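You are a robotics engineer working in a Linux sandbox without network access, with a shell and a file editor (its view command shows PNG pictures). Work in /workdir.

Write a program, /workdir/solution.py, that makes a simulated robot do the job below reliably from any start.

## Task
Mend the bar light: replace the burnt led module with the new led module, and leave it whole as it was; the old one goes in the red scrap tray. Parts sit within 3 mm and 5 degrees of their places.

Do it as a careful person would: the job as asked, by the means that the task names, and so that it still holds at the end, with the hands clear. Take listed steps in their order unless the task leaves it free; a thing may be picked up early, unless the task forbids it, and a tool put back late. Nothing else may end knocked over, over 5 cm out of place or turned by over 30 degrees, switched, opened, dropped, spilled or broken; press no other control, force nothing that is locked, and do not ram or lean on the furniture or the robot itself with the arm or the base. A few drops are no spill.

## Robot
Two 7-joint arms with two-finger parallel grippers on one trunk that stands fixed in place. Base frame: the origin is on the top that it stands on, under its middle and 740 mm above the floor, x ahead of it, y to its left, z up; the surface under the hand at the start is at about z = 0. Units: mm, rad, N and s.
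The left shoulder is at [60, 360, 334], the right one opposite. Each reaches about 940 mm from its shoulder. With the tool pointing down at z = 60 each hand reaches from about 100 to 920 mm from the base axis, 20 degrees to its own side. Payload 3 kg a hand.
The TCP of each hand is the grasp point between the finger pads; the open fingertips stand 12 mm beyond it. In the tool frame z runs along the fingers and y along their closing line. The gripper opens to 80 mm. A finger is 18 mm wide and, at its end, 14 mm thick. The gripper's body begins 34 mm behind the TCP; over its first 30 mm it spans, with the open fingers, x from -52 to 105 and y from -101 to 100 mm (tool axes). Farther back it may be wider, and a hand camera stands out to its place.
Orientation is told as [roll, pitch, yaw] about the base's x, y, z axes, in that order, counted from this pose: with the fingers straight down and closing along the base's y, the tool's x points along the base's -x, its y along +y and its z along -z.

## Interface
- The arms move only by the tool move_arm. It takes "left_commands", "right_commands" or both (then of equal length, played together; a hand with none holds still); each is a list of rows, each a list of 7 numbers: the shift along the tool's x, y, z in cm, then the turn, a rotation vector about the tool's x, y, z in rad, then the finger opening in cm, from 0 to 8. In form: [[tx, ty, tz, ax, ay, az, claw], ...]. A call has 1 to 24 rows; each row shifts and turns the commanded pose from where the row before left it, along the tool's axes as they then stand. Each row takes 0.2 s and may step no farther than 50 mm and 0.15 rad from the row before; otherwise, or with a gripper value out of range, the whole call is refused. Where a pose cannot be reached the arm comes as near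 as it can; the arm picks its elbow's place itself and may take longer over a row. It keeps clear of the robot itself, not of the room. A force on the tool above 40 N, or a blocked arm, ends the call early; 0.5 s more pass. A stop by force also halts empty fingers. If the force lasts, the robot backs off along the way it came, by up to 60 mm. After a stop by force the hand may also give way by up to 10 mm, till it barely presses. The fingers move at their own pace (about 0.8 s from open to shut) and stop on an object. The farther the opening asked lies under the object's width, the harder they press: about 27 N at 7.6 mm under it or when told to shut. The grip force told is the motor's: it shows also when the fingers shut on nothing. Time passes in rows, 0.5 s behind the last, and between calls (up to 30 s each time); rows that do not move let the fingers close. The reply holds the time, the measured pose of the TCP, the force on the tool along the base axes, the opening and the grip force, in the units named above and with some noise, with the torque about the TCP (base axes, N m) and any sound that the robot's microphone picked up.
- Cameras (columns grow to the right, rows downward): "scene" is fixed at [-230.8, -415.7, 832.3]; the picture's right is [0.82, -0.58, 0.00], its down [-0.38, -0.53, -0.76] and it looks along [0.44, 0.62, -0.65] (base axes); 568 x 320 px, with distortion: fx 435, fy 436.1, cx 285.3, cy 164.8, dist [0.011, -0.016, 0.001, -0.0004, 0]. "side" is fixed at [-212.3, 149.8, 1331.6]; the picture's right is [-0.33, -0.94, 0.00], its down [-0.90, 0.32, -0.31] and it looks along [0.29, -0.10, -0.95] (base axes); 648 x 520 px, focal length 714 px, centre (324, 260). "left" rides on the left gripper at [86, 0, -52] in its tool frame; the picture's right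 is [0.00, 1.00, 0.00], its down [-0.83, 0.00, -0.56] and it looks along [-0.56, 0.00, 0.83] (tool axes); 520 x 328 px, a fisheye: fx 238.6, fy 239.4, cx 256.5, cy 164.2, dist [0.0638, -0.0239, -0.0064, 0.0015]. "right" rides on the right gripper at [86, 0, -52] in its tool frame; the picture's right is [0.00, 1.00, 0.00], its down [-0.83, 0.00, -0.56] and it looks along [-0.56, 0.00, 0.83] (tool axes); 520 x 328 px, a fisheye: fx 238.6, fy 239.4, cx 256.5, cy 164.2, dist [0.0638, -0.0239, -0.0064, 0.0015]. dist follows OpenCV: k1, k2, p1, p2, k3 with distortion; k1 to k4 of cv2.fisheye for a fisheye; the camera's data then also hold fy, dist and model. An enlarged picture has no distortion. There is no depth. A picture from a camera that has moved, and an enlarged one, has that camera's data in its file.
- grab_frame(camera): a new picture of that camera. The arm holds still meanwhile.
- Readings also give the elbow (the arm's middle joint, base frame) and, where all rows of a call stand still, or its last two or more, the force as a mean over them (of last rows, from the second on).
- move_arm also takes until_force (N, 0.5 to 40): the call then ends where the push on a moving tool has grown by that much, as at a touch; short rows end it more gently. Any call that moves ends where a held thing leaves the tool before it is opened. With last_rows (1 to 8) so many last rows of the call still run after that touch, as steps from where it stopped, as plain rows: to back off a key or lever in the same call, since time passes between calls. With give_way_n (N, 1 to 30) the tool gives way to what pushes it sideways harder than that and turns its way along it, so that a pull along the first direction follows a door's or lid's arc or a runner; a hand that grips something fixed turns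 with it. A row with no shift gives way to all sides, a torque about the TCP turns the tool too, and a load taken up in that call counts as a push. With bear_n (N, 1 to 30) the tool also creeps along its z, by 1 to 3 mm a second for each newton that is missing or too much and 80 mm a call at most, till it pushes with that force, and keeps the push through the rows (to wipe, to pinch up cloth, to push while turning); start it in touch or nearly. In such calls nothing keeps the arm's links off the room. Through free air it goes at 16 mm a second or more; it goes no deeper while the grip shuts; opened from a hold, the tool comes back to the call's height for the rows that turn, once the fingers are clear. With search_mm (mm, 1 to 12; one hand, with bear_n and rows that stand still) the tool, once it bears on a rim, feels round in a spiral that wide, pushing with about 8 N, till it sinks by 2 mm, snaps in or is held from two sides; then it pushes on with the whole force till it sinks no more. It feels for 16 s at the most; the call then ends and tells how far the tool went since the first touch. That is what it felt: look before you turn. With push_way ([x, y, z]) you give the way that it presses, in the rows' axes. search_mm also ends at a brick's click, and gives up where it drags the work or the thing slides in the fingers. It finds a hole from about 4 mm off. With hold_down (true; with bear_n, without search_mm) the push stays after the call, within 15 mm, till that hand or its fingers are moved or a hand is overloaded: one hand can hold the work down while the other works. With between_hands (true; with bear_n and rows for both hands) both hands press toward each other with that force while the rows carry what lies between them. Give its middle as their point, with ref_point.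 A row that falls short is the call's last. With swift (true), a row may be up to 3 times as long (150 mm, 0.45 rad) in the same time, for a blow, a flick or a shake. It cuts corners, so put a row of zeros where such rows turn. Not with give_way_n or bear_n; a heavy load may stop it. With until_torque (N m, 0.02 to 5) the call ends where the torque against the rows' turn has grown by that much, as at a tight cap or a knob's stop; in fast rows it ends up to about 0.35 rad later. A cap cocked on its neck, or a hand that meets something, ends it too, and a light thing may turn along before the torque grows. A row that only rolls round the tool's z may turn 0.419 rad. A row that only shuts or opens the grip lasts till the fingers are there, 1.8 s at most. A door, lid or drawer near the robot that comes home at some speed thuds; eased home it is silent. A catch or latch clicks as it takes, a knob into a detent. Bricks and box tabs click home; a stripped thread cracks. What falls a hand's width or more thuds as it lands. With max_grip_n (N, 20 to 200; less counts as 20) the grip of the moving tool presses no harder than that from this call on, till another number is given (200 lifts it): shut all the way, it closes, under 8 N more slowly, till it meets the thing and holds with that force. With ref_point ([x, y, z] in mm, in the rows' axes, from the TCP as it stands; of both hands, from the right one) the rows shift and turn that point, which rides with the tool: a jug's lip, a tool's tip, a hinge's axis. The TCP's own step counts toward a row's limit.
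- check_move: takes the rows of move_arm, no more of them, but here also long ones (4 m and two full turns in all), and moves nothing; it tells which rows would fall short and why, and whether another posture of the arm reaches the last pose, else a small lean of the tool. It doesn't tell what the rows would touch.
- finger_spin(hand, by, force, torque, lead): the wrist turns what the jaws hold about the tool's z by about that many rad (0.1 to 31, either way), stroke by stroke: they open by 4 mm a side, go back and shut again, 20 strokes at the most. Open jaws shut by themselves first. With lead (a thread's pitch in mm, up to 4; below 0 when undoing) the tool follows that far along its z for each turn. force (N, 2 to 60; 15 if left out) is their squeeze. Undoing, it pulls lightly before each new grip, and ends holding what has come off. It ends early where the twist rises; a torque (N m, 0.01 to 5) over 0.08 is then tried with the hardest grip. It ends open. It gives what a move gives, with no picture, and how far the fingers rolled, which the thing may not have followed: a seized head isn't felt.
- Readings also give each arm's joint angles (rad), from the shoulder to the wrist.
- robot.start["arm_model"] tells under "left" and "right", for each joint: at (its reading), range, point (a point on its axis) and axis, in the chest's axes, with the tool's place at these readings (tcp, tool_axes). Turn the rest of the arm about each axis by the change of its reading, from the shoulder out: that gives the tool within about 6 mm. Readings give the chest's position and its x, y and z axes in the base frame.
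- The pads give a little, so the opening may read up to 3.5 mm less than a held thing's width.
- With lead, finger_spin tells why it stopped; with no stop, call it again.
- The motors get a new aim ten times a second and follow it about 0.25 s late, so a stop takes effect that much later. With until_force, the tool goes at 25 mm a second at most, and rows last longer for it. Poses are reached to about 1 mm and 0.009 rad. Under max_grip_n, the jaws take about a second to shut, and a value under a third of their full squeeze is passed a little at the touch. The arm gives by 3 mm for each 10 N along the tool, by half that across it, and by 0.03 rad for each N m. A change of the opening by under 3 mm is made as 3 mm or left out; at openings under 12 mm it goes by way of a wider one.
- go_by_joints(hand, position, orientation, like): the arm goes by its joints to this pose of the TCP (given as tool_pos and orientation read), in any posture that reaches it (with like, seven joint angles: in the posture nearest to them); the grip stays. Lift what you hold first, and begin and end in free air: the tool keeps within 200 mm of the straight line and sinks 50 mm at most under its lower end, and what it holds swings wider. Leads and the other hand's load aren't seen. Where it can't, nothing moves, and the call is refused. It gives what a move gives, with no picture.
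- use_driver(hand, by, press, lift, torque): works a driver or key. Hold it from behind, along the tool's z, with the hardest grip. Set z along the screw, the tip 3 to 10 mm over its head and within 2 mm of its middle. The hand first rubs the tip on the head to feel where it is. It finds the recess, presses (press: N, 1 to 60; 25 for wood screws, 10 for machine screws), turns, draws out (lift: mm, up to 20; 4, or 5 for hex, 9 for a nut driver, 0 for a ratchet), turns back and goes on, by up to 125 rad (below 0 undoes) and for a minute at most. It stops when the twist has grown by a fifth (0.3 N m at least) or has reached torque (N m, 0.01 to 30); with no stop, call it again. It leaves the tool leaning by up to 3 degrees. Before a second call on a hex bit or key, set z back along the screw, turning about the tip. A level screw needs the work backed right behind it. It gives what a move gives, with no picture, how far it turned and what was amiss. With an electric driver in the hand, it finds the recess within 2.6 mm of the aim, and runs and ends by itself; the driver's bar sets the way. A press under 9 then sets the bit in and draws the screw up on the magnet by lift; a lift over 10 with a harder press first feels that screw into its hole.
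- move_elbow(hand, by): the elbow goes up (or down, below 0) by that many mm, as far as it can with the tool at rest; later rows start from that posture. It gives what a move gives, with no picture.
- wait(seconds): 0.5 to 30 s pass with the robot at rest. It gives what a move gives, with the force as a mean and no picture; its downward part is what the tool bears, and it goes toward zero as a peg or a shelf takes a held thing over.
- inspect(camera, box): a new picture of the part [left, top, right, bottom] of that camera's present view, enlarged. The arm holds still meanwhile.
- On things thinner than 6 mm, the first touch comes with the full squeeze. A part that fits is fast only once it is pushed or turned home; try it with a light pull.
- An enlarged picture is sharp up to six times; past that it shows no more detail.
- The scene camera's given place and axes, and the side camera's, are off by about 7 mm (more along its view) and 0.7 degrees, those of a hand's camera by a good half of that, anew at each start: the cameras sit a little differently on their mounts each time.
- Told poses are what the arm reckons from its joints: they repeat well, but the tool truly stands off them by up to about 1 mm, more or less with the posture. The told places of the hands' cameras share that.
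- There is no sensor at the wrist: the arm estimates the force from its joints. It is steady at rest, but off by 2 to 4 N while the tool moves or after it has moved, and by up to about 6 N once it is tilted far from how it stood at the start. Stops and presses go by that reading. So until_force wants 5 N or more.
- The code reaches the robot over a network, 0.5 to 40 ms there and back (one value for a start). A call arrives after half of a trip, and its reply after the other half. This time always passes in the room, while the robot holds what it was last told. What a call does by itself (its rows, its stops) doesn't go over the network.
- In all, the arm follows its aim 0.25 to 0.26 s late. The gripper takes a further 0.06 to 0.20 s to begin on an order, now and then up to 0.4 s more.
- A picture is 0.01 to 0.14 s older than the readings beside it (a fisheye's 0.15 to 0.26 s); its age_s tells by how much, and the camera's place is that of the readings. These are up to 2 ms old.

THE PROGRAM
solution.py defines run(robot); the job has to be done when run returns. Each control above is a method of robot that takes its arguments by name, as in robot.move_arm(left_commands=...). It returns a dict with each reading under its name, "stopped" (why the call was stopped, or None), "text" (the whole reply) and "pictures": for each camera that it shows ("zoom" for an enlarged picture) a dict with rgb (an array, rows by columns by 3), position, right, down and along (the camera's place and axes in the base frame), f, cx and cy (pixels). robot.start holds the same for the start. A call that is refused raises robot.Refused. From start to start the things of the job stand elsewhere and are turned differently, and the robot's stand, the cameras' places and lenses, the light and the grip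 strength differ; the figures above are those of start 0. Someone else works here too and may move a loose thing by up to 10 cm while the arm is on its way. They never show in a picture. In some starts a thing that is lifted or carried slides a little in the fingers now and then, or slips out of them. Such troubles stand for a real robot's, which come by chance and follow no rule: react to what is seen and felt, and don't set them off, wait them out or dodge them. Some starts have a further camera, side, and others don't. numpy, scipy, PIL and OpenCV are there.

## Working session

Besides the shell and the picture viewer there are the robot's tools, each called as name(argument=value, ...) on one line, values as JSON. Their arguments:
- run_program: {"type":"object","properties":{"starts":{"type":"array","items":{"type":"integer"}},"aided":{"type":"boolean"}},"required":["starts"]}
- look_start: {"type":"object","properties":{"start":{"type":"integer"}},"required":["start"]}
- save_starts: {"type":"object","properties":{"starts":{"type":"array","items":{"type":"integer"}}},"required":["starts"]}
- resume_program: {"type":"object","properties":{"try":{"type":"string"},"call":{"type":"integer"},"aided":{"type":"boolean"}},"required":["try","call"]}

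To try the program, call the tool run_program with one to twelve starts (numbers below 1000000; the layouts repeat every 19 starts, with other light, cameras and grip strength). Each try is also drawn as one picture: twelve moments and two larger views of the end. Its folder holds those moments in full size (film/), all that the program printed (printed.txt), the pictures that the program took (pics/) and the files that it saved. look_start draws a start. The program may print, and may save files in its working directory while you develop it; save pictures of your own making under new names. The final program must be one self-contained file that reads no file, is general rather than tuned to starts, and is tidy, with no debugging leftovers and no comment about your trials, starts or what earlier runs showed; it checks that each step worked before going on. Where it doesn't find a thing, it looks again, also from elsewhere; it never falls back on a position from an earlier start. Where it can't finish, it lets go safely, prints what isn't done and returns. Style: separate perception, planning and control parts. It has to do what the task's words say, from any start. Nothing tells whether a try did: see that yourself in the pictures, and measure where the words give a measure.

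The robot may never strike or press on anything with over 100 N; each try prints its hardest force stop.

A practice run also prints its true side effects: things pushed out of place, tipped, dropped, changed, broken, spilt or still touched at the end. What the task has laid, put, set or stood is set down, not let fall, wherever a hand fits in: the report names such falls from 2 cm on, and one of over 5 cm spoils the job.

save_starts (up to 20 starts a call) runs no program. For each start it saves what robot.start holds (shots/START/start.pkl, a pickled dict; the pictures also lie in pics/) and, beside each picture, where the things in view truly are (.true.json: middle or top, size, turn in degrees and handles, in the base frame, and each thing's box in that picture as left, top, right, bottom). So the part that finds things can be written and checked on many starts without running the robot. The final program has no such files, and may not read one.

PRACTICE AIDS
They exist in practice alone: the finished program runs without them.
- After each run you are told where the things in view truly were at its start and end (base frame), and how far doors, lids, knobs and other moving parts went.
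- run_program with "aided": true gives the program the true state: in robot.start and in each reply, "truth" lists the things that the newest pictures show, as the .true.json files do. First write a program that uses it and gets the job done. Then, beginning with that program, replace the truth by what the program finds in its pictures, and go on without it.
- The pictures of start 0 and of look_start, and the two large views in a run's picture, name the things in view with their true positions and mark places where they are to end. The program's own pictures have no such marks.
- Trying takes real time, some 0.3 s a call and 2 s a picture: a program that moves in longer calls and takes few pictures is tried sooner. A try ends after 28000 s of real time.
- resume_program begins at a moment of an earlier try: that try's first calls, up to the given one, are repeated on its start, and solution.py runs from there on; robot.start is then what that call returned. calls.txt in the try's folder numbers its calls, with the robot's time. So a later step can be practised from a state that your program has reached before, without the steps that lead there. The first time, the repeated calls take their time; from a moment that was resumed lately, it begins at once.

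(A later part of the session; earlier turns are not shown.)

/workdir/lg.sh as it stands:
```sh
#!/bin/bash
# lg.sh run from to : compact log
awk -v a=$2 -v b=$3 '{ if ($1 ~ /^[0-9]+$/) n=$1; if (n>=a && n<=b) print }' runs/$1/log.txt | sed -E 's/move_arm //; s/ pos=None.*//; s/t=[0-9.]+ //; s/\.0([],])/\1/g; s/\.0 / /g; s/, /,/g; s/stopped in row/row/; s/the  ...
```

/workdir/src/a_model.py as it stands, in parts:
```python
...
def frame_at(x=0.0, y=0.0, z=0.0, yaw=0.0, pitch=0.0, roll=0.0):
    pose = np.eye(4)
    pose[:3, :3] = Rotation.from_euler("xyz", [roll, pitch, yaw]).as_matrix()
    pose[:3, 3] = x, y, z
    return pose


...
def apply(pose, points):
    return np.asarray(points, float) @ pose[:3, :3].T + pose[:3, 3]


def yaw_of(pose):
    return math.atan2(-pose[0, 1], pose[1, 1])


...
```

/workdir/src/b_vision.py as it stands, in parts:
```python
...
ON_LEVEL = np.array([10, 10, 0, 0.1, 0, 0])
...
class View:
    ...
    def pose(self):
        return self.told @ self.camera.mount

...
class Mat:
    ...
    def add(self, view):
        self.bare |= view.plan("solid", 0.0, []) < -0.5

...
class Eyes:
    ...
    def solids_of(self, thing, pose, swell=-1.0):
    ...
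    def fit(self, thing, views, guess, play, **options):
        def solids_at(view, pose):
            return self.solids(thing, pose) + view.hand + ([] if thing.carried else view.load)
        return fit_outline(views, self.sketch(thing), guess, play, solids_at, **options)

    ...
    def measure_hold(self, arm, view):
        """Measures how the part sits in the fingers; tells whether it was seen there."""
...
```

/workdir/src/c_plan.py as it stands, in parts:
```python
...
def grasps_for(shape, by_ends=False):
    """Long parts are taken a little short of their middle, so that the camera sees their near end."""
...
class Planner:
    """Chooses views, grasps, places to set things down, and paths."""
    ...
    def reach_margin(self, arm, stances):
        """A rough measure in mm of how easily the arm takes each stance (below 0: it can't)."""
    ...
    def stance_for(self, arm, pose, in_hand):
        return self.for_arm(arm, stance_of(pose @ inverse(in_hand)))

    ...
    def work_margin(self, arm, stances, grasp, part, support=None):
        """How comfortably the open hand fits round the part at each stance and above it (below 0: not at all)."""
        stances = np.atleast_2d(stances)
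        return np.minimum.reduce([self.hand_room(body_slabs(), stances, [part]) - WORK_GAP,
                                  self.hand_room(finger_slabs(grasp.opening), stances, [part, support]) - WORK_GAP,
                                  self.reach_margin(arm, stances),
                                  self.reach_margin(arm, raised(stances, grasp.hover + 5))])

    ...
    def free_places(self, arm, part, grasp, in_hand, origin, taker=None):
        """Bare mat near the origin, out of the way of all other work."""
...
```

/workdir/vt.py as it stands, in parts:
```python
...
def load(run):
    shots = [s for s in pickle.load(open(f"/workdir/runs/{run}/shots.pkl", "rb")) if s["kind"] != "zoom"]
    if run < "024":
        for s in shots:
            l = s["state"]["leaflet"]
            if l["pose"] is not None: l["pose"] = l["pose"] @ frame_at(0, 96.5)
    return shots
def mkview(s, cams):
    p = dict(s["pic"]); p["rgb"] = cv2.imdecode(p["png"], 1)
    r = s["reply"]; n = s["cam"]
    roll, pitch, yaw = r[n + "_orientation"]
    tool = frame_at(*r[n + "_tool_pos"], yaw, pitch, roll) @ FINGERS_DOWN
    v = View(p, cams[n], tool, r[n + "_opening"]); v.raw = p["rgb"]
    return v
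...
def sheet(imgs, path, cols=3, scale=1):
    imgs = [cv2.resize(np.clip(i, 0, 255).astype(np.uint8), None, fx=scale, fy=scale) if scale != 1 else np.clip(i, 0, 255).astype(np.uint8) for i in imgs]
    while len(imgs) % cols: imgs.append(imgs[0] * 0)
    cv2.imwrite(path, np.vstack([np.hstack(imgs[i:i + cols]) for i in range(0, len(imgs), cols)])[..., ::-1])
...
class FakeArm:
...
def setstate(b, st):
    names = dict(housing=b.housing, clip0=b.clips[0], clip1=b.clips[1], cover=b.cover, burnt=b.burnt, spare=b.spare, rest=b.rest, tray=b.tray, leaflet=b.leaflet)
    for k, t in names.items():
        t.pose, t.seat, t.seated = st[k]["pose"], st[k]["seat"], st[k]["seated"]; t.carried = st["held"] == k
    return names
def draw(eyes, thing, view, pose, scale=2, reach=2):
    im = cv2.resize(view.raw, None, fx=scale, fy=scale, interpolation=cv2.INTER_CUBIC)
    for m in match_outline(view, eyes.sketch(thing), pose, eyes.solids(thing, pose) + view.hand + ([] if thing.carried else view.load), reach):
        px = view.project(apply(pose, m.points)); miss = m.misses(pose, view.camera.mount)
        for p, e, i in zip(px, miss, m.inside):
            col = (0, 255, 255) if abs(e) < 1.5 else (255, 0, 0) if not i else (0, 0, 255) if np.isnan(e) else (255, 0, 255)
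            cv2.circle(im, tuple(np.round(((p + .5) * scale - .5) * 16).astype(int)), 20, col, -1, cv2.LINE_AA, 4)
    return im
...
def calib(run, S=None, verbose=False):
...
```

run_program(starts=[21,24,25,26,31,36,38,41,47,56], aided=true)

```text
start 21: the program ran to its end; ended at 375 s after 268 calls; force stops 0; side effects: none; picture: runs/031_start21/film.png
truly, at the start (base frame, mm): bar light housing middle [125.0, 30.0, 26.0], turned -82.0 degrees; led module middle [242.0, 227.0, 17.0], turned -105.0 degrees; glare frame middle [125.0, 30.0, 25.0], turned -82.0 degrees; opal diffuser middle [125.0, 30.0, 36.0], turned -82.0 degrees; end clip middle [110.0, 132.0, 52.0], turned -82.0 degrees; end clip middle [140.0, -72.0, 52.0], turned -82.0 degrees; scrap top [148.0, -196.0, 4.0], turned -177.0 degrees; leaflet middle [470.0, -100.0, 133.0], turned -92.0 degrees; black antistatic tote middle [500.0, 390.0, 28.0], turned -91.0 degrees; price list book middle [500.0, 760.0, 8.0], turned -96.0 degrees; module rest middle [242.0, 227.0, 6.0], turned -15.0 degrees
truly, at the end (base frame, mm): bar light housing middle [141.0, 32.0, 26.0], turned -81.0 degrees; led module middle [141.0, 32.0, 21.0], turned -81.0 degrees; glare frame middle [141.0, 32.0, 25.0], turned -81.0 degrees; opal diffuser middle [141.0, 32.0, 36.0], turned -81.0 degrees; end clip middle [125.0, 134.0, 52.0], turned -81.0 degrees; end clip middle [156.0, -70.0, 52.0], turned -81.0 degrees; burnt led module middle [149.0, -195.0, 9.0], turned -86.0 degrees; scrap top [148.0, -196.0, 4.0], turned -177.0 degrees; cream tape roll middle [300.0, -750.0, 24.0], turned -90.0 degrees; boxed spare lens middle [140.0, -875.0, 20.0], turned -84.0 degrees; black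 antistatic tote middle [500.0, -830.0, 28.0], turned -85.0 degrees
#62 pick left end clip g0/0.0/0.0; aside
#87 pick right end clip g0/0.0/0.0; aside
#112 pick right cover g-18/3.1/0.0; aside
#134 pick left burnt module g0/0.0/0.0; scrap
#159 pick right new module g0/3.1/0.0; seat
#183 pick right cover g-18/3.1/0.0; seat
#204 pick left end clip g0/0.0/0.0; seat
#233 pick right end clip g0/0.0/0.0; seat
UNDONE: []
calls 268 checks 51 failed 0 pics 49 t 375.3 real 370 cpu 18

start 24: the program ran to its end; ended at 337 s after 241 calls; force stops 0; side effects: none; picture: runs/031_start24/film.png
truly, at the start (base frame, mm): bar light housing middle [209.0, -60.0, 26.0], turned -83.0 degrees; led module middle [241.0, 233.0, 17.0], turned -51.0 degrees; glare frame middle [209.0, -60.0, 25.0], turned -83.0 degrees; opal diffuser middle [209.0, -60.0, 36.0], turned -83.0 degrees; end clip middle [197.0, 42.0, 52.0], turned -83.0 degrees; end clip middle [222.0, -163.0, 52.0], turned -83.0 degrees; scrap top [230.0, -290.0, 4.0], turned -90.0 degrees; leaflet middle [427.0, 25.0, 133.0], turned -94.0 degrees; price list book middle [500.0, -410.0, 8.0], turned -94.0 degrees; red scrap tray middle [230.0, -290.0, 15.0], turned -90.0 degrees
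truly, at the end (base frame, mm): bar light housing middle [210.0, -58.0, 26.0], turned -83.0 degrees; led module middle [210.0, -58.0, 21.0], turned -83.0 degrees; glare frame middle [210.0, -58.0, 25.0], turned -82.0 degrees; opal diffuser middle [210.0, -58.0, 36.0], turned -82.0 degrees; end clip middle [197.0, 44.0, 52.0], turned -83.0 degrees; end clip middle [224.0, -160.0, 52.0], turned -82.0 degrees; burnt led module middle [231.0, -291.0, 9.0], turned -150.0 degrees; scrap top [230.0, -290.0, 4.0], turned -90.0 degrees; cream tape roll middle [300.0, -700.0, 24.0], turned -90.0 degrees; boxed spare lens middle [140.0, -825.0, 20.0], turned -84.0 degrees; boxed suction cups middle [220.0, -940.0, 17.0], turned -87.0 degrees; black antistatic tote middle [500.0, -780.0, 28.0], turned -85.0 degrees; price list book middle [500.0, 810.0, 8.0], turned -96.0 degrees
#44 pick left end clip g0/0.0/0.0; aside
#65 pick left end clip g0/3.1/0.0; aside
#85 pick right cover g-18/3.1/0.0; aside
#111 pick left burnt module g0/0.0/0.0; scrap
#136 pick right new module g0/3.1/0.0; seat
#162 pick right cover g-18/3.1/0.0; seat
  #181 STOP place/set_down/feel/feel_in: stopped in row 2 (right hand): it sank and bears again, or is held from two sides; the com
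  #181 feel_in [  0.5   0.6 -16.6]
#184 pick left end clip g0/0.0/0.0; seat
#215 pick left end clip g0/3.1/0.0; seat
UNDONE: []
calls 241 checks 46 failed 0 pics 46 t 336.7 real 359 cpu 15

start 25: the program ran to its end; ended at 204 s after 173 calls; force stops 0; side effects: none; picture: runs/031_start25/film.png
truly, at the start (base frame, mm): bar light housing middle [159.0, 179.0, 26.0], turned -136.0 degrees; led module middle [281.0, 372.0, 17.0], turned -65.0 degrees; glare frame middle [159.0, 179.0, 25.0], turned -136.0 degrees; opal diffuser middle [159.0, 179.0, 36.0], turned -136.0 degrees; end clip middle [232.0, 251.0, 52.0], turned -136.0 degrees; end clip middle [85.0, 107.0, 52.0], turned -136.0 degrees; scrap top [225.0, -39.0, 4.0], turned 137.0 degrees; leaflet middle [456.0, 48.0, 133.0], turned -88.0 degrees; black antistatic tote middle [500.0, 540.0, 28.0], turned -91.0 degrees; module rest middle [281.0, 372.0, 6.0], turned 25.0 degrees; red scrap tray middle [225.0, -39.0, 15.0], turned 137.0 degrees
truly, at the end (base frame, mm): bar light housing middle [184.0, 171.0, 26.0], turned -136.0 degrees; led module middle [281.0, 372.0, 17.0], turned -65.0 degrees; glare frame middle [185.0, 171.0, 25.0], turned -136.0 degrees; opal diffuser middle [186.0, 170.0, 36.0], turned -136.0 degrees; end clip middle [306.0, 74.0, 8.0], turned 180.0 degrees; end clip middle [233.0, 96.0, 8.0], turned 120.0 degrees; scrap top [225.0, -39.0, 4.0], turned 137.0 degrees; boxed suction cups middle [220.0, -840.0, 17.0], turned -87.0 degrees; cream tape roll middle [300.0, -600.0, 24.0], turned -90.0 degrees; boxed spare lens middle [140.0, -725.0, 20.0], turned -84.0 degrees; boxed test probes middle [125.0, -845.0, 13.0], turned -95.0 degrees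; black antistatic tote middle [500.0, -680.0, 28.0], turned -85.0 degrees
#61 pick right end clip g0/0.0/0.0; aside
#82 pick right end clip g0/0.0/0.0; aside
Setback: neither arm could move the cover
Setback: neither arm could move the cover
Setback: neither arm could move the cover
Setback: neither arm could move the cover
Setback: neither arm could move the cover
Setback: neither arm could move the cover
Setback: neither arm could move the cover
Setback: neither arm could move the cover
Setback: neither arm could move the cover
Setback: neither arm could move the cover
Setback: neither arm could move the cover
Setback: neither arm could move the cover
Setback: neither arm could move the cover
Setback: neither arm could move the cover
Setback: neither arm could move the cover
Setback: neither arm could move the cover
Setback: neither arm could move the cover
Setback: neither arm could move the cover
Setback: neither arm could move the cover
Setback: neither arm could move the cover
Setback: neither arm could move the cover
Setback: neither arm could move the cover
Setback: neither arm could move the cover
Setback: neither arm could move the cover
Setback: neither arm could move the cover
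Setback: neither arm could move the cover
Setback: neither arm could move the cover
Setback: neither arm could move the cover
UNDONE: ['the burnt module is not in the scrap tray', 'the new module is not fitted', 'the end clip is not fitted', 'the end clip is not fitted']
calls 173 checks 52 failed 0 pics 24 t 203.8 real 215 cpu 26

start 26: the program ran to its end; ended at 303 s after 225 calls; force stops 0; side effects: none; picture: runs/031_start26/film.png
truly, at the start (base frame, mm): bar light housing middle [199.0, -102.0, 26.0], turned -107.0 degrees; led module middle [124.0, 148.0, 17.0], turned -118.0 degrees; glare frame middle [199.0, -102.0, 25.0], turned -107.0 degrees; opal diffuser middle [199.0, -102.0, 36.0], turned -107.0 degrees; end clip middle [229.0, -3.0, 52.0], turned -107.0 degrees; end clip middle [170.0, -200.0, 52.0], turned -107.0 degrees; scrap top [230.0, -390.0, 4.0], turned -90.0 degrees; leaflet middle [466.0, 0.0, 133.0], turned -98.0 degrees; price list book middle [500.0, -510.0, 8.0], turned -94.0 degrees; red scrap tray middle [230.0, -390.0, 15.0], turned -90.0 degrees; cream tape roll middle [300.0, -800.0, 24.0], turned -90.0 degrees
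truly, at the end (base frame, mm): bar light housing middle [200.0, -102.0, 26.0], turned -106.0 degrees; led module middle [200.0, -103.0, 21.0], turned -106.0 degrees; glare frame middle [200.0, -103.0, 25.0], turned -106.0 degrees; opal diffuser middle [200.0, -103.0, 36.0], turned -106.0 degrees; end clip middle [229.0, -3.0, 52.0], turned -106.0 degrees; end clip middle [171.0, -201.0, 52.0], turned -107.0 degrees; burnt led module middle [241.0, -398.0, 9.0], turned -180.0 degrees; scrap top [230.0, -390.0, 4.0], turned -90.0 degrees; cream tape roll middle [300.0, -800.0, 24.0], turned -90.0 degrees; boxed spare lens middle [140.0, -925.0, 20.0], turned -84.0 degrees; black antistatic tote middle [500.0, -880.0, 28.0], turned -85.0 degrees
#44 pick left end clip g0/0.0/0.0; aside
#65 pick left end clip g0/3.1/0.0; aside
#85 pick left cover g-18/0.0/0.0; aside
#107 pick left burnt module g0/0.0/0.0; scrap
#127 pick right new module g0/3.1/0.0; seat
#152 pick left cover g-18/0.0/0.0; seat
#177 pick left end clip g0/0.0/0.0; seat
#199 pick left end clip g0/3.1/0.0; seat
UNDONE: []
calls 225 checks 43 failed 0 pics 45 t 303.4 real 318 cpu 16

start 31: the program ran to its end; ended at 314 s after 266 calls; force stops 16, the hardest at 59 N; side effects: bl scrap was pushed out of place; picture: runs/031_start31/film.png
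truly, at the start (base frame, mm): bar light housing middle [293.0, 253.0, 26.0], turned -88.0 degrees; led module middle [126.0, 129.0, 17.0], turned -72.0 degrees; glare frame middle [293.0, 253.0, 25.0], turned -88.0 degrees; opal diffuser middle [293.0, 253.0, 36.0], turned -88.0 degrees; end clip middle [289.0, 356.0, 52.0], turned -88.0 degrees; end clip middle [297.0, 150.0, 52.0], turned -88.0 degrees; scrap top [189.0, -175.0, 4.0], turned 88.0 degrees; black antistatic tote middle [500.0, 440.0, 28.0], turned -91.0 degrees; leaflet middle [479.0, -6.0, 133.0], turned -93.0 degrees; price list book middle [500.0, 810.0, 8.0], turned -96.0 degrees
truly, at the end (base frame, mm): bar light housing middle [143.0, 51.0, 26.0], turned -133.0 degrees; led module middle [124.0, 131.0, 17.0], turned -73.0 degrees; led module middle [102.0, 7.0, 21.0], turned -133.0 degrees; glare frame middle [134.0, 60.0, 29.0], turned -132.0 degrees; opal diffuser middle [130.0, 63.0, 39.0], turned -132.0 degrees; end clip middle [244.0, 134.0, 16.0], turned -130.0 degrees; end clip middle [380.0, -238.0, 8.0], turned -169.0 degrees; scrap top [243.0, -334.0, 4.0], turned 55.0 degrees; cream tape roll middle [300.0, -700.0, 24.0], turned -90.0 degrees; boxed spare lens middle [140.0, -825.0, 20.0], turned -84.0 degrees; boxed suction cups middle [220.0, -940.0, 17.0], turned -87.0 degrees; black antistatic tote middle [500.0, -780.0, 28.0], turned -85.0 degrees; price list book middle [500.0, 810.0, 8.0], turned -96.0 degrees
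/follow: stopped in row 11 (right hand): the force on the tool passed its limit at 40 N (the readin
Setback: the right arm was stopped on its way
aside
Once more: the end clip came to rest too high
aside
Once more: the end clip came to rest too high
aside
Once more: the end clip came to rest too high
aside
Once more: the end clip came to rest too high
aside
Once more: the end clip came to rest too high
Setback: there is no place to put the end clip down
aside
Once more: the end clip came to rest too high
aside
  #151 STOP put_away/place/approach/views/go/follow: stopped in row 4 (right hand): the force on the tool passed its limit at 50 N (the reading
Setback: the right arm was stopped on its way
aside
  #153 STOP put_away/place/approach/views/go/follow: stopped in row 7 (right hand): the force on the tool passed its limit at 50 N (the reading
Setback: the right arm was stopped on its way
aside
  #155 STOP put_away/place/approach/views/go/follow: stopped in row 12 (right hand): the force on the tool passed its limit at 41 N (the readin
Setback: the right arm was stopped on its way
aside
  #157 STOP put_away/place/approach/views/go/follow: stopped in row 7 (right hand): the force on the tool passed its limit at 42 N (the reading
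Setback: the right arm was stopped on its way
aside
  #159 STOP put_away/place/approach/views/go/follow: stopped in row 3 (right hand): the force on the tool passed its limit at 49 N (the reading
Setback: the right arm was stopped on its way
aside
  #161 STOP put_away/place/approach/views/go/follow: stopped in row 12 (right hand): the force on the tool passed its limit at 43 N (the readin
Setback: the end clip slipped out of the fingers
#162 hunt bar light
#207 hunt scrap tray
#213 hunt end clip
#222 hunt end clip
#232 hunt new module
Setback: neither arm could move the cover
Setback: neither arm could move the cover
Setback: neither arm could move the cover
Setback: neither arm could move the cover
Setback: neither arm could move the cover
Setback: neither arm could move the cover
Setback: neither arm could move the cover
Setback: neither arm could move the cover
Setback: neither arm could move the cover
Setback: neither arm could move the cover
Setback: neither arm could move the cover
Setback: neither arm could move the cover
UNDONE: ['the burnt module is not in the scrap tray', 'the new module is not fitted', 'the end clip is not fitted', 'the end clip is not fitted']
calls 266 checks 86 failed 0 pics 48 t 313.8 real 608 cpu 38

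start 36: the program ran to its end; ended at 341 s after 254 calls; force stops 0; side effects: none; picture: runs/031_start36/film.png
truly, at the start (base frame, mm): bar light housing middle [142.0, -57.0, 26.0], turned -114.0 degrees; led module middle [280.0, 273.0, 17.0], turned -92.0 degrees; glare frame middle [142.0, -57.0, 25.0], turned -114.0 degrees; opal diffuser middle [142.0, -57.0, 36.0], turned -114.0 degrees; end clip middle [184.0, 37.0, 52.0], turned -114.0 degrees; end clip middle [101.0, -151.0, 52.0], turned -114.0 degrees; scrap top [230.0, -290.0, 4.0], turned -90.0 degrees; leaflet middle [483.0, 75.0, 133.0], turned -81.0 degrees; price list book middle [500.0, -410.0, 8.0], turned -94.0 degrees; red scrap tray middle [230.0, -290.0, 15.0], turned -90.0 degrees; module rest middle [280.0, 273.0, 6.0], turned -2.0 degrees; black antistatic tote middle [500.0, 440.0, 28.0], turned -91.0 degrees
truly, at the end (base frame, mm): bar light housing middle [142.0, -58.0, 26.0], turned -114.0 degrees; led module middle [142.0, -58.0, 21.0], turned -114.0 degrees; glare frame middle [143.0, -58.0, 25.0], turned -114.0 degrees; opal diffuser middle [143.0, -58.0, 36.0], turned -114.0 degrees; end clip middle [184.0, 36.0, 52.0], turned -114.0 degrees; end clip middle [100.0, -152.0, 52.0], turned -114.0 degrees; burnt led module middle [232.0, -282.0, 9.0], turned -150.0 degrees; scrap top [230.0, -290.0, 4.0], turned -90.0 degrees; cream tape roll middle [300.0, -700.0, 24.0], turned -90.0 degrees; boxed spare lens middle [140.0, -825.0, 20.0], turned -84.0 degrees; boxed suction cups middle [220.0, -940.0, 17.0], turned -87.0 degrees; black antistatic tote middle [500.0, -780.0, 28.0], turned -85.0 degrees
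#44 pick left end clip g0/0.0/0.0; aside
#65 pick left end clip g0/3.1/0.0; aside
#85 pick left cover g-18/0.0/0.0; aside
#107 pick left burnt module g0/0.0/0.0; scrap
#127 pick right new module g0/1.6/0.0; aside*
#152 pick right new module g0/3.1/0.0; seat
#172 pick right cover g-18/0.0/0.0; seat
#194 pick left end clip g0/0.0/0.0; Setback: the end clip was not where it had been
#203 pick left end clip g0/0.0/0.0; seat
#228 pick left end clip g0/3.1/0.0; seat
UNDONE: []
calls 254 checks 48 failed 0 pics 51 t 340.8 real 360 cpu 19

start 38: the program ran to its end; ended at 329 s after 243 calls; force stops 0; side effects: none; picture: runs/031_start38/film.png
truly, at the start (base frame, mm): bar light housing middle [241.0, 62.0, 26.0], turned -73.0 degrees; led module middle [218.0, 242.0, 17.0], turned -71.0 degrees; glare frame middle [241.0, 62.0, 25.0], turned -73.0 degrees; opal diffuser middle [241.0, 62.0, 36.0], turned -73.0 degrees; end clip middle [211.0, 160.0, 52.0], turned -73.0 degrees; end clip middle [272.0, -37.0, 52.0], turned -73.0 degrees; scrap top [230.0, -290.0, 4.0], turned -90.0 degrees; leaflet middle [447.0, 95.0, 133.0], turned -93.0 degrees; black antistatic tote middle [500.0, 440.0, 28.0], turned -91.0 degrees; red scrap tray middle [230.0, -290.0, 15.0], turned -90.0 degrees; module rest middle [218.0, 242.0, 6.0], turned 19.0 degrees; price list book middle [500.0, -410.0, 8.0], turned -94.0 degrees
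truly, at the end (base frame, mm): bar light housing middle [242.0, 61.0, 26.0], turned -73.0 degrees; led module middle [242.0, 61.0, 21.0], turned -73.0 degrees; glare frame middle [243.0, 61.0, 25.0], turned -73.0 degrees; opal diffuser middle [242.0, 61.0, 36.0], turned -73.0 degrees; end clip middle [212.0, 160.0, 52.0], turned -73.0 degrees; end clip middle [272.0, -38.0, 52.0], turned -73.0 degrees; burnt led module middle [233.0, -283.0, 9.0], turned -150.0 degrees; scrap top [231.0, -291.0, 4.0], turned -90.0 degrees; cream tape roll middle [300.0, -700.0, 24.0], turned -90.0 degrees; boxed spare lens middle [140.0, -825.0, 20.0], turned -84.0 degrees; boxed suction cups middle [220.0, -940.0, 17.0], turned -87.0 degrees; black antistatic tote middle [500.0, -780.0, 28.0], turned -85.0 degrees; price list book middle [500.0, 810.0, 8.0], turned -96.0 degrees
#45 pick left end clip g0/0.0/0.0; aside
#66 pick right end clip g0/0.0/0.0; aside
#91 pick right cover g-18/3.1/0.0; aside
#113 pick left burnt module g0/0.0/0.0; scrap
#136 pick right new module g0/3.1/0.0; seat
#160 pick right cover g-18/3.1/0.0; seat
#181 pick left end clip g0/0.0/0.0; seat
#208 pick right end clip g0/0.0/0.0; seat
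UNDONE: []
calls 243 checks 47 failed 0 pics 46 t 328.6 real 350 cpu 16

start 41: the program ran to its end; ended at 318 s after 241 calls; force stops 0; side effects: none; picture: runs/031_start41/film.png
truly, at the start (base frame, mm): bar light housing middle [118.0, -89.0, 26.0], turned -95.0 degrees; led module middle [243.0, 271.0, 17.0], turned -64.0 degrees; glare frame middle [118.0, -89.0, 25.0], turned -95.0 degrees; opal diffuser middle [118.0, -89.0, 36.0], turned -95.0 degrees; end clip middle [127.0, 13.0, 52.0], turned -95.0 degrees; end clip middle [110.0, -192.0, 52.0], turned -95.0 degrees; scrap top [230.0, -290.0, 4.0], turned -90.0 degrees; leaflet middle [472.0, -46.0, 133.0], turned -80.0 degrees; price list book middle [500.0, -410.0, 8.0], turned -94.0 degrees; red scrap tray middle [230.0, -290.0, 15.0], turned -90.0 degrees; cream tape roll middle [300.0, -700.0, 24.0], turned -90.0 degrees
truly, at the end (base frame, mm): bar light housing middle [137.0, -90.0, 26.0], turned -95.0 degrees; led module middle [137.0, -90.0, 21.0], turned -94.0 degrees; glare frame middle [137.0, -90.0, 25.0], turned -95.0 degrees; opal diffuser middle [137.0, -90.0, 36.0], turned -95.0 degrees; end clip middle [145.0, 13.0, 52.0], turned -94.0 degrees; end clip middle [129.0, -193.0, 52.0], turned -94.0 degrees; burnt led module middle [237.0, -290.0, 9.0], turned -180.0 degrees; scrap top [230.0, -290.0, 4.0], turned -90.0 degrees; cream tape roll middle [300.0, -700.0, 24.0], turned -90.0 degrees; boxed spare lens middle [140.0, -825.0, 20.0], turned -84.0 degrees; boxed suction cups middle [220.0, -940.0, 17.0], turned -87.0 degrees; black antistatic tote middle [500.0, -780.0, 28.0], turned -85.0 degrees
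#56 pick left end clip g0/0.0/-0.12; aside
#76 pick left end clip g0/3.1/0.0; aside
#96 pick left cover g-18/0.0/0.0; aside
#118 pick left burnt module g0/0.0/0.0; scrap
#138 pick right new module g12/3.1/0.0; seat
#163 pick left cover g-18/0.0/0.0; seat
  #186 STOP place/set_down/feel/feel_in: stopped in row 2 (left hand): it sank and bears again, or is held from two sides; the comm
  #186 feel_in [  0.8  -0.3 -16.6]
#189 pick left end clip g0/0.0/-0.12; seat
#215 pick left end clip g0/3.1/0.0; seat
UNDONE: []
calls 241 checks 45 failed 0 pics 48 t 317.6 real 352 cpu 16

start 47: the program ran to its end; ended at 348 s after 265 calls; force stops 0; side effects: none; picture: runs/031_start47/film.png
truly, at the start (base frame, mm): bar light housing middle [125.0, 126.0, 26.0], turned -95.0 degrees; led module middle [241.0, 245.0, 17.0], turned -120.0 degrees; glare frame middle [125.0, 126.0, 25.0], turned -95.0 degrees; opal diffuser middle [125.0, 126.0, 36.0], turned -95.0 degrees; end clip middle [135.0, 228.0, 52.0], turned -95.0 degrees; end clip middle [115.0, 23.0, 52.0], turned -95.0 degrees; scrap top [230.0, -190.0, 4.0], turned -90.0 degrees; leaflet middle [473.0, 84.0, 133.0], turned -101.0 degrees; black antistatic tote middle [500.0, 540.0, 28.0], turned -91.0 degrees; price list book middle [500.0, -310.0, 8.0], turned -94.0 degrees
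truly, at the end (base frame, mm): bar light housing middle [153.0, 125.0, 26.0], turned -95.0 degrees; led module middle [153.0, 125.0, 21.0], turned -96.0 degrees; glare frame middle [153.0, 125.0, 25.0], turned -95.0 degrees; opal diffuser middle [153.0, 125.0, 36.0], turned -95.0 degrees; end clip middle [163.0, 227.0, 52.0], turned -96.0 degrees; end clip middle [143.0, 22.0, 52.0], turned -95.0 degrees; burnt led module middle [228.0, -191.0, 9.0], turned 0.0 degrees; scrap top [230.0, -190.0, 4.0], turned -90.0 degrees; boxed suction cups middle [220.0, -840.0, 17.0], turned -87.0 degrees; cream tape roll middle [300.0, -600.0, 24.0], turned -90.0 degrees; boxed spare lens middle [140.0, -725.0, 20.0], turned -84.0 degrees; boxed test probes middle [125.0, -845.0, 13.0], turned -95.0 degrees; black antistatic tote middle [500.0, -680.0, 28.0], turned -85.0 degrees
#61 pick right end clip g0/3.1/0.0; aside
#81 pick right end clip g0/0.0/-0.2; aside
#100 pick right cover g-18/3.1/0.0; aside
#122 pick right burnt module g0/3.1/0.0; aside*
#142 pick left burnt module g0/0.0/0.0; scrap
#167 pick right new module g0/3.1/0.0; seat
#191 pick right cover g-18/3.1/0.0; seat
  #210 STOP place/set_down/feel/feel_in: stopped in row 2 (right hand): it sank and bears again, or is held from two sides; the com
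  #210 feel_in [ -0.   -1.  -16.8]
#213 pick right end clip g0/3.1/0.0; seat
#237 pick right end clip g0/0.0/-0.2; seat
UNDONE: []
calls 265 checks 49 failed 0 pics 52 t 347.7 real 385 cpu 19

start 56: the program ran to its end; ended at 359 s after 260 calls; force stops 0; side effects: none; picture: runs/031_start56/film.png
truly, at the start (base frame, mm): bar light housing middle [180.0, 36.0, 26.0], turned -72.0 degrees; led module middle [138.0, 233.0, 17.0], turned -85.0 degrees; glare frame middle [180.0, 36.0, 25.0], turned -72.0 degrees; opal diffuser middle [180.0, 36.0, 36.0], turned -72.0 degrees; end clip middle [148.0, 134.0, 52.0], turned -72.0 degrees; end clip middle [212.0, -62.0, 52.0], turned -72.0 degrees; scrap top [177.0, -172.0, 4.0], turned -24.0 degrees; leaflet middle [437.0, -19.0, 133.0], turned -100.0 degrees; black antistatic tote middle [500.0, 440.0, 28.0], turned -91.0 degrees; price list book middle [500.0, -410.0, 8.0], turned -94.0 degrees
truly, at the end (base frame, mm): bar light housing middle [182.0, 35.0, 26.0], turned -72.0 degrees; led module middle [182.0, 35.0, 21.0], turned -72.0 degrees; glare frame middle [182.0, 35.0, 25.0], turned -73.0 degrees; opal diffuser middle [182.0, 35.0, 36.0], turned -73.0 degrees; end clip middle [150.0, 133.0, 52.0], turned -72.0 degrees; end clip middle [213.0, -63.0, 52.0], turned -73.0 degrees; burnt led module middle [178.0, -173.0, 9.0], turned -114.0 degrees; scrap top [177.0, -172.0, 4.0], turned -24.0 degrees; cream tape roll middle [300.0, -700.0, 24.0], turned -90.0 degrees; boxed spare lens middle [140.0, -825.0, 20.0], turned -84.0 degrees; boxed suction cups middle [220.0, -940.0, 17.0], turned -87.0 degrees; black antistatic tote middle [500.0, -780.0, 28.0], turned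 -85.0 degrees; price list book middle [500.0, 810.0, 8.0], turned -96.0 degrees
#45 pick left end clip g0/0.0/0.0; aside
#66 pick right end clip g0/0.0/0.0; aside
#91 pick right cover g-18/3.1/0.0; aside
#113 pick left burnt module g0/0.0/0.0; scrap
#138 pick right new module g-12/3.1/-0.12; seat
#162 pick right cover g-18/3.1/0.0; Setback: the cover slipped out of the fingers
#172 hunt cover
#180 pick right cover g-18/3.1/0.0; seat
#199 pick left end clip g0/0.0/0.0; seat
#227 pick right end clip g0/0.0/0.0; seat
UNDONE: []
calls 260 checks 51 failed 0 pics 49 t 358.9 real 369 cpu 19
```

```bash
cd /workdir; head -30 runs/031_start31/printed.txt | cut -c1-200; W=260 ./lg.sh 031_start31 42 95 | cut -c1-250
```

```text
#45 pick left end clip g0/0.0/0.0; aside
#66 pick right end clip g0/0.0/0.0; aside
  #86 STOP place/approach/views/go/follow: stopped in row 15 (right hand): the force on the tool passed its limit at 40 N (the readin
Setback: the right arm was stopped on its way
aside
  #88 STOP put_away/place/approach/views/go/follow: stopped in row 11 (right hand): the force on the tool passed its limit at 46 N (the readin
Setback: the right arm was stopped on its way
aside
  #90 STOP put_away/place/approach/views/go/follow: stopped in row 10 (right hand): the force on the tool passed its limit at 40 N (the readin
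Setback: the right arm was stopped on its way
aside
  #92 STOP put_away/place/approach/views/go/follow: stopped in row 7 (right hand): the force on the tool passed its limit at 40 N (the reading
Setback: the right arm was stopped on its way
aside
  #94 STOP put_away/place/approach/views/go/follow: stopped in row 5 (right hand): the force on the tool passed its limit at 40 N (the reading
Setback: the right arm was stopped on its way
aside
  #96 STOP put_away/place/approach/views/go/follow: stopped in row 6 (right hand): the force on the tool passed its limit at 40 N (the reading
Setback: the right arm was stopped on its way
aside
  #101 STOP put_away/place/set_down/go/follow: stopped in row 2 (right hand): the force on the tool passed its limit at 59 N (the reading
Setback: the right arm was stopped on its way
aside
  #103 STOP put_away/place/approach/views/go/follow: stopped in row 8 (right hand): the force on the tool passed its limit at 45 N (the reading
Setback: the right arm was stopped on its way
aside
  #105 STOP put_away/place/approach/views/go/follow: stopped in row 8 (right hand): the force on the tool passed its limit at 45 N (the reading
Setback: the right arm was stopped on its way
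aside
  #107 STOP put_away/place/approach/views/go/follow: stopped in row 11 (right hand): the force on the tool passed its limit at 40 N (the readin
42 grab_frame left survey/calibrate/look
      bar light [293,253,26] -88 0; led modul [126,129,17] -72 0; glare fra [293,253,25] -88 0; opal diff [293,253,36] -88 0; end clip [289,356,52] -88 0; end clip [297,150,52] -88 0; module re [126,129,6] 18 0
44 left survey/calibrate/go/follow pos=[206.9,161.6,300.5] o=[-0.002,0,0.785] F=[2.4,-0.2,0.1] open=80   
45 grab_frame left survey/calibrate/look
      bar light [293,253,26] -88 0; led modul [126,129,17] -72 0; glare fra [293,253,25] -88 0; opal diff [293,253,36] -88 0; end clip [289,356,52] -88 0; end clip [297,150,52] -88 0; module re [126,129,6] 18 0; red scrap [189,-175,15] 88 0
== pick ['left','end clip','g0/0.0/0.0']
46 left pick/grip/set_claw pos=[207,161.6,300.5] o=[-0.002,0,0.785] F=[2.5,-0.3,0.1] open=60   
48 left pick/grip/go/follow pos=[298,149,84.1] o=[-0.003,0,-1.532] F=[0.9,-2,1.3] open=60   
49 grab_frame left pick/grip/look
      bar light [293,253,26] -88 0; led modul [126,129,17] -72 0; glare fra [293,253,25] -88 0; opal diff [293,253,36] -88 0; end clip [289,356,52] -88 0; end clip [297,150,52] -88 0; module re [126,129,6] 18 0; red scrap [189,-175,15] 88 0
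50 left pick/grip/follow pos=[296.8,148.9,79.5] o=[-0.003,0,-1.531] F=[1.4,-1.4,2.1] open=60   
51 left pick/grip/lower pos=[297.5,149.4,58.9] o=[-0.003,0,-1.532] F=[0.1,-0.3,2.6] open=60   
52 left pick/grip/close/set_claw pos=[297.5,149.4,58.9] o=[-0.002,0,-1.532] F=[0.1,-0.3,2.6] open=43.8   
53 left pick/grip/close/set_claw pos=[297.5,149.4,58.9] o=[-0.002,0,-1.532] F=[0.2,-0.3,2.6] open=43.6   
54 left pick/unlatch/twist/follow pos=[297.3,149.5,60.2] o=[-0.002,0,-1.538] F=[0.3,0.2,1.8] open=43.6  ['heard: pop'] 
55 left pick/follow pos=[297.2,149.6,72.3] o=[-0.002,0,-1.538] F=[0.2,-0.5,-1.1] open=43.6   
56 left pick/follow pos=[297,148.7,83.1] o=[-0.002,0,-1.538] F=[0,-0.3,-0.1] open=43.6   
57 grab_frame left pick/look
      bar light [293,253,26] -88 0; led modul [126,129,17] -72 0; glare fra [293,253,25] -88 0; opal diff [293,253,36] -88 0; end clip [289,356,52] -88 0; end clip [297,150,77] -88 0; module re [126,129,6] 18 0; red scrap [189,-175,15] 88 0
== place ['left','aside']
59 left place/approach/views/go/follow pos=[246.5,35.6,38.3] o=[0.004,-0.009,-1.314] F=[1.7,1.1,1.5] open=43.6   
60 grab_frame left place/approach/views/look
      bar light [293,253,26] -88 0; led modul [126,129,17] -72 0; glare fra [293,253,25] -88 0; opal diff [293,253,36] -88 0; end clip [289,356,52] -88 0; end clip [246,37,32] -75 1; module re [126,129,6] 18 0; red scrap [189,-175,15] 88 0
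62 left place/set_down/go/follow pos=[246.6,35.6,39.3] o=[0.003,-0.009,-1.306] F=[1.2,0.6,0.8] open=43.6   
63 left place/set_down/lower pos=[246.6,35.2,14.4] o=[-0.003,-0.014,-1.306] F=[0.4,0.2,1.3] open=43.6 row 13 (left hand): the force on the tool changed by as much as was asked; the commanded pose now lies on the row's line,as far along as the tool go
64 left place/release/set_claw pos=[246.6,35.2,14.3] o=[-0.003,-0.014,-1.306] F=[0.5,0.2,0.9] open=59.7   
65 left place/back_off/follow pos=[246.8,36,39] o=[-0.002,-0.014,-1.306] F=[-0.1,0,-1.6] open=59.7   
66 grab_frame left place/confirm/look
      bar light [293,253,26] -88 0; led modul [126,129,17] -72 0; glare fra [293,253,25] -88 0; opal diff [293,253,36] -88 0; end clip [289,356,52] -88 0; end clip [246,36,8] -75 0; module re [126,129,6] 18 0; red scrap [189,-175,15] 88 0
== pick ['right','end clip','g0/0.0/0.0']
68 left pick/grip/engage/park/go/follow pos=[310.6,686.6,382.9] o=[0,0,0.675] F=[0.5,-1.7,-0.8] open=59.7   
69 left pick/grip/engage/park/go/follow pos=[299.7,760.1,400] o=[-0.003,0.003,0.797] F=[1.6,-1.8,0.4] open=59.7   
70 go_by_joints right pick/grip/engage/park/take_posture pos=[299.9,-759.7,400.3] o=[-0.004,-0.002,-0.797] F=[0.2,2.3,0.4] open=80   
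71 right pick/grip/set_claw pos=[299.9,-759.7,400.3] o=[-0.004,-0.002,-0.797] F=[0,2.3,0.3] open=60   
73 right pick/grip/go/follow pos=[359.5,164.2,192.6] o=[-0.005,0.009,1.159] F=[-0.8,1.2,-1.8] open=60   
74 right pick/grip/go/follow pos=[286.2,353.7,78.7] o=[-0.002,0.005,1.609] F=[-0.5,2.2,1.9] open=60   
75 grab_frame right pick/grip/look
      bar light [293,253,26] -88 0; led modul [126,129,17] -72 0; glare fra [293,253,25] -88 0; opal diff [293,253,36] -88 0; end clip [289,356,52] -88 0; end clip [246,36,8] -75 0; module re [126,129,6] 18 0
76 right pick/grip/follow pos=[287.9,355.6,75.5] o=[-0.002,0.005,1.618] F=[-0.9,1.6,1.7] open=60   
77 right pick/grip/lower pos=[287.8,356,55.6] o=[-0.002,0.005,1.618] F=[-0.2,1.7,1.3] open=60   
78 right pick/grip/close/set_claw pos=[287.9,356,55.6] o=[-0.002,0.004,1.618] F=[-0.3,1.7,1.5] open=43.9   
79 right pick/grip/close/set_claw pos=[287.9,356,55.6] o=[-0.002,0.004,1.618] F=[-0.4,1.7,1.4] open=43.9   
80 right pick/unlatch/twist/follow pos=[287.9,355.7,55.7] o=[0.004,0.004,1.616] F=[-1.2,2.2,-1.3] open=43.9   
81 right pick/unlatch/twist/follow pos=[288.4,356.1,56.2] o=[0,0.005,1.613] F=[-1.1,1.3,-0.2] open=43.9  ['heard: pop'] 
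82 right pick/follow pos=[288.7,356.4,69.5] o=[0,0.002,1.616] F=[-0.4,0.3,-6.1] open=43.6   
83 right pick/follow pos=[287.9,356.6,80.6] o=[0,0.005,1.62] F=[0.2,1.6,-3.9] open=43.8   
84 grab_frame right pick/look
      bar light [293,257,39] -87 6; led modul [126,129,17] -72 0; glare fra [293,257,38] -87 6; opal diff [293,255,49] -87 6; end clip [288,356,77] -87 3; end clip [246,36,8] -75 0; module re [126,129,6] 18 0
== place ['right','aside']
86 right place/approach/views/go/follow pos=[208,126.9,51] o=[0.002,0.032,1.043] F=[-1.1,-0.5,1.8] open=43.9 row 15 (right hand): the force on the tool passed its limit at 40 N (the readings are from after the stop); 
== place ['right','aside']
88 right put_away/place/approach/views/go/follow pos=[245.7,-42.8,50.6] o=[0.005,0.037,1.053] F=[0.7,4.1,-4] open=43.9 row 11 (right hand): the force on the tool passed its limit at 46 N (the readings are from after the stop); 
== place ['right','aside']
90 right put_away/place/approach/views/go/follow pos=[305.6,-53.6,47.9] o=[0.007,0.04,0.045] F=[0.5,0.9,-0.1] open=43.9 row 10 (right hand): the force on the tool passed its limit at 40 N (the readings are from after the stop); 
== place ['right','aside']
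92 right put_away/place/approach/views/go/follow pos=[306.4,-128.2,47.4] o=[0,0.047,-0.002] F=[-1.2,0.8,0.5] open=43.9 row 7 (right hand): the force on the tool passed its limit at 40 N (the readings are from after the stop); 
== place ['right','aside']
94 right put_away/place/approach/views/go/follow pos=[309.3,-175.4,45] o=[-0.002,0.045,-0.005] F=[0.5,0.3,-1.8] open=43.9 row 5 (right hand): the force on the tool passed its limit at 40 N (the readings are from after the stop); 
== place ['right','aside']
```

```bash
cd /workdir && cat > /tmp/t25.py <<'E'
exec(open('/workdir/vt.py').read())
import os
tiles=[]
for run in [os.path.basename(p) for a in sys.argv[1:] for p in sorted(glob.glob(f"runs/{a}*"))]:
    S=load(run); eyes,_=calib(run,S); b=eyes.bench; line=run[4:]
    for s in S[:]:
        st=s["state"]; held=st["held"]
        if not held or not s["stack"].endswith("pick/look") or s["n"]>140: continue
        names=setstate(b,st); v=mkview(s,eyes.cameras); part=names[held]
        if part.pose[2,3]<14: continue
        arm=FakeArm(s["cam"]); arm.held=part; arm.in_hand=st["in_hand"]; v.load=eyes.solids_of(part,v.tool@arm.in_hand,3)
        eyes.measure_hold(arm,v)
        f=eyes.fit(b.housing,[v],b.housing.pose,ON_LEVEL*0.2)
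        # riding hypothesis
        rise=(v.tool@arm.in_hand)[2,3]-part.pose[2,3]; end=np.sign(part.seat[0,3]) or 1
        up=b.housing.pose@frame_at(-end*119,pitch=-end*rise/222)@frame_at(end*119) if held.startswith("clip") else frame_at(z=rise)@b.housing.pose
        g=eyes.fit(b.housing,[v],up,ON_LEVEL*0.2)
        line+=f" | {held[:5]} {f.hits},{f.support:.2f},{f.wrong:.2f}{'' if f.sound else '!'} up {g.hits},{g.support:.2f}{'' if g.sound else '!'}"
        if run=="031_start31": tiles+= [draw(eyes,b.housing,v,f.pose,2)[:,220:820],draw(eyes,b.housing,v,g.pose,2)[:,220:820]]
    print(line)
if tiles: sheet(tiles,"/workdir/v/a.png",4,0.6)
E
timeout 570 python3 /tmp/t25.py 031 025
```

```text
start21 | clip0 57,0.63,0.00 up 12,0.24! | clip1 66,0.73,0.00 up 21,0.40! | cover 12,1.00,0.00 up 0,0.00!
start24 | clip0 68,0.73,0.00 up 20,0.38! | clip1 74,1.00,0.00 up 17,0.34! | cover 20,0.65,0.00 up 1,0.07! | burnt 104,1.00,0.00 up 10,0.06!
start25 | clip0 74,0.80,0.00 up 21,0.40! | clip1 63,0.71,0.00 up 23,0.44!
start26 | clip0 70,0.74,0.00 up 19,0.37! | clip1 75,0.85,0.00 up 26,0.50! | cover 15,0.54,0.00 up 1,0.08! | burnt 105,0.99,0.00 up 20,0.12!
start31 | clip0 65,0.71,0.00 up 20,0.38! | clip1 17,0.19,0.00! up 6,0.12!
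start36 | clip0 67,0.73,0.00 up 19,0.38! | clip1 77,0.95,0.00 up 28,0.51! | cover 13,0.48,0.00 up 0,0.00! | burnt 105,0.88,0.00 up 25,0.14!
start38 | clip0 68,0.73,0.00 up 14,0.27! | clip1 70,0.74,0.00 up 23,0.41! | cover 19,0.59,0.00 up 1,0.04! | burnt 104,1.00,0.00 up 24,0.15!
start41 | clip0 54,0.62,0.00 up 0,0.00! | clip1 77,0.97,0.00 up 11,0.18! | cover 4,1.00,0.00! up 0,0.00! | burnt 98,0.86,0.00 up 20,0.12!
start47 | clip0 43,1.00,0.00 up 9,0.53! | clip1 94,0.85,0.00 up 23,0.40! | cover 18,0.60,0.00 up 2,0.08! | burnt 113,0.86,0.00 up 32,0.22!
start56 | clip0 73,0.75,0.00 up 20,0.36! | clip1 68,0.73,0.00 up 19,0.36! | cover 19,0.63,0.00 up 1,0.08! | burnt 107,0.79,0.00 up 24,0.15!
start20 | clip0 68,0.73,0.00 up 21,0.40! | clip1 77,0.68,0.00 up 14,0.17! | cover 17,0.61,0.00 up 1,0.08! | burnt 104,1.00,0.00 up 23,0.14!
start22 | clip0 62,0.68,0.00 up 0,0.00! | clip1 61,1.00,0.00 up 3,0.08! | cover 10,0.83,0.00! up 0,0.00! | burnt 102,1.00,0.00 up 11,0.08!
start28 | clip0 77,0.86,0.00 up 8,0.14! | clip1 93,0.86,0.00 up 13,0.27! | cover 17,0.59,0.00 up 0,0.00! | burnt 104,1.00,0.00 up 26,0.16!
start29 | clip0 64,0.72,0.00 up 20,0.40! | clip1 64,0.72,0.00 up 19,0.38! | cover 14,0.52,0.00 up 0,0.00! | burnt 100,0.98,0.00 up 20,0.18!
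start34 | clip0 69,1.00,0.00 up 0,0.00! | clip1 67,0.64,0.04 up 6,0.14! | cover 4,1.00,0.00! up 0,0.00! | burnt 96,1.00,0.00 up 21,0.13!
start35 | clip0 66,0.73,0.00 up 20,0.42! | clip1 71,0.67,0.00 up 14,0.30! | cover 38,0.76,0.00 up 9,0.20! | burnt 109,0.63,0.00 up 24,0.13!
start37 | clip0 70,0.74,0.00 up 21,0.39! | clip1 68,0.73,0.00 up 13,0.25! | cover 17,0.61,0.00 up 1,0.08! | burnt 107,0.79,0.00 up 27,0.15!
```

```bash
cd /workdir && cat > /tmp/t26.py <<'E'
exec(open('/workdir/vt.py').read())
run=sys.argv[1]; key=sys.argv[2]
S=load(run); eyes,_=calib(run,S); b=eyes.bench
for s in S:
    st=s["state"]; names=setstate(b,st); v=mkview(s,eyes.cameras)
    if st["held"]: v.load=eyes.solids_of(names[st["held"]],v.tool@st["in_hand"],3)
    eyes.mat.add(v)
class A: pass
arms=[]
for n,side in (("right",-1),("left",1)):
    a=A(); a.name=n; a.side=side; a.shoulder=np.array([60,360*side],float); a.held=None; arms.append(a)
for k,t in names.items(): t.carried=False
b.rest.pose=b.spare.pose@frame_at(z=-12)
P=Planner(b,eyes.mat,arms); part=names[key]
print([(k,None if t.pose is None else t.pose[:3,3].round(),t.seated) for k,t in names.items()])
for arm in arms:
    for g in grasps_for(part.shape):
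        o=P.stance_for(arm,part.pose,g.in_hand); m=P.work_margin(arm,o,g,part,b.housing)[0]
        print(arm.name,g.shift,round(g.turn,1),"margin %.1f"%m, "reach %.1f"%P.reach_margin(arm,o)[0], [(round(c),p[:2,3].round(),round(yaw_of(p),2)) for c,p in P.free_places(arm,part,g,g.in_hand,o)] if m>0 else "")
im=np.repeat(eyes.mat.bare[::-1,::-1,None],3,2).astype(np.uint8)*160; im=cv2.resize(im,None,fx=3,fy=3,interpolation=0)
for k,t in names.items():
    c=apply(t.pose,np.array([(-1,-1,0),(1,-1,0),(1,1,0),(-1,1,0)])*[t.shape.length/2,t.shape.width/2,0])
    cv2.polylines(im,[np.c_[600-c[:,1],570-c[:,0]].astype(np.int32)],True,(0,0,255),1)
cv2.imwrite("v/b.png",im)
E
python3 /tmp/t26.py 031_start25 cover
```

```text
[('housing', array([187., 172.,   0.]), False), ('clip0', array([234.,  96.,   0.]), False), ('clip1', array([306.,  73.,   0.]), False), ('cover', array([187., 172.,  16.]), True), ('burnt', None, True), ('spare', array([281., 372.,  12.]), False), ('rest', array([281., 372.,   0.]), False), ('tray', array([225., -39.,   0.]), False), ('leaflet', array([457.,  49.,   0.]), False)]
right -18 0.0 margin 20.0 reach 22.4 []
right -18 3.1 margin 19.6 reach 27.0 []
right -28 0.0 margin 20.0 reach 22.4 []
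right -28 3.1 margin 17.9 reach 30.1 []
right -38 0.0 margin 20.0 reach 22.4 []
right -38 3.1 margin 17.9 reach 33.8 []
left -18 0.0 margin -68.5 reach -48.6 
left -18 3.1 margin -62.4 reach -43.3 
left -28 0.0 margin -69.2 reach -49.3 
left -28 3.1 margin -59.8 reach -41.0 
left -38 0.0 margin -69.6 reach -49.6 
left -38 3.1 margin -56.9 reach -38.3 Traceback (most recent call last):
  File "/tmp/t26.py", line 22, in <module>
    c=apply(t.pose,np.array([(-1,-1,0),(1,-1,0),(1,1,0),(-1,1,0)])*[t.shape.length/2,t.shape.width/2,0])
  File "all", line 60, in apply
TypeError: 'NoneType' object is not subscriptable
```

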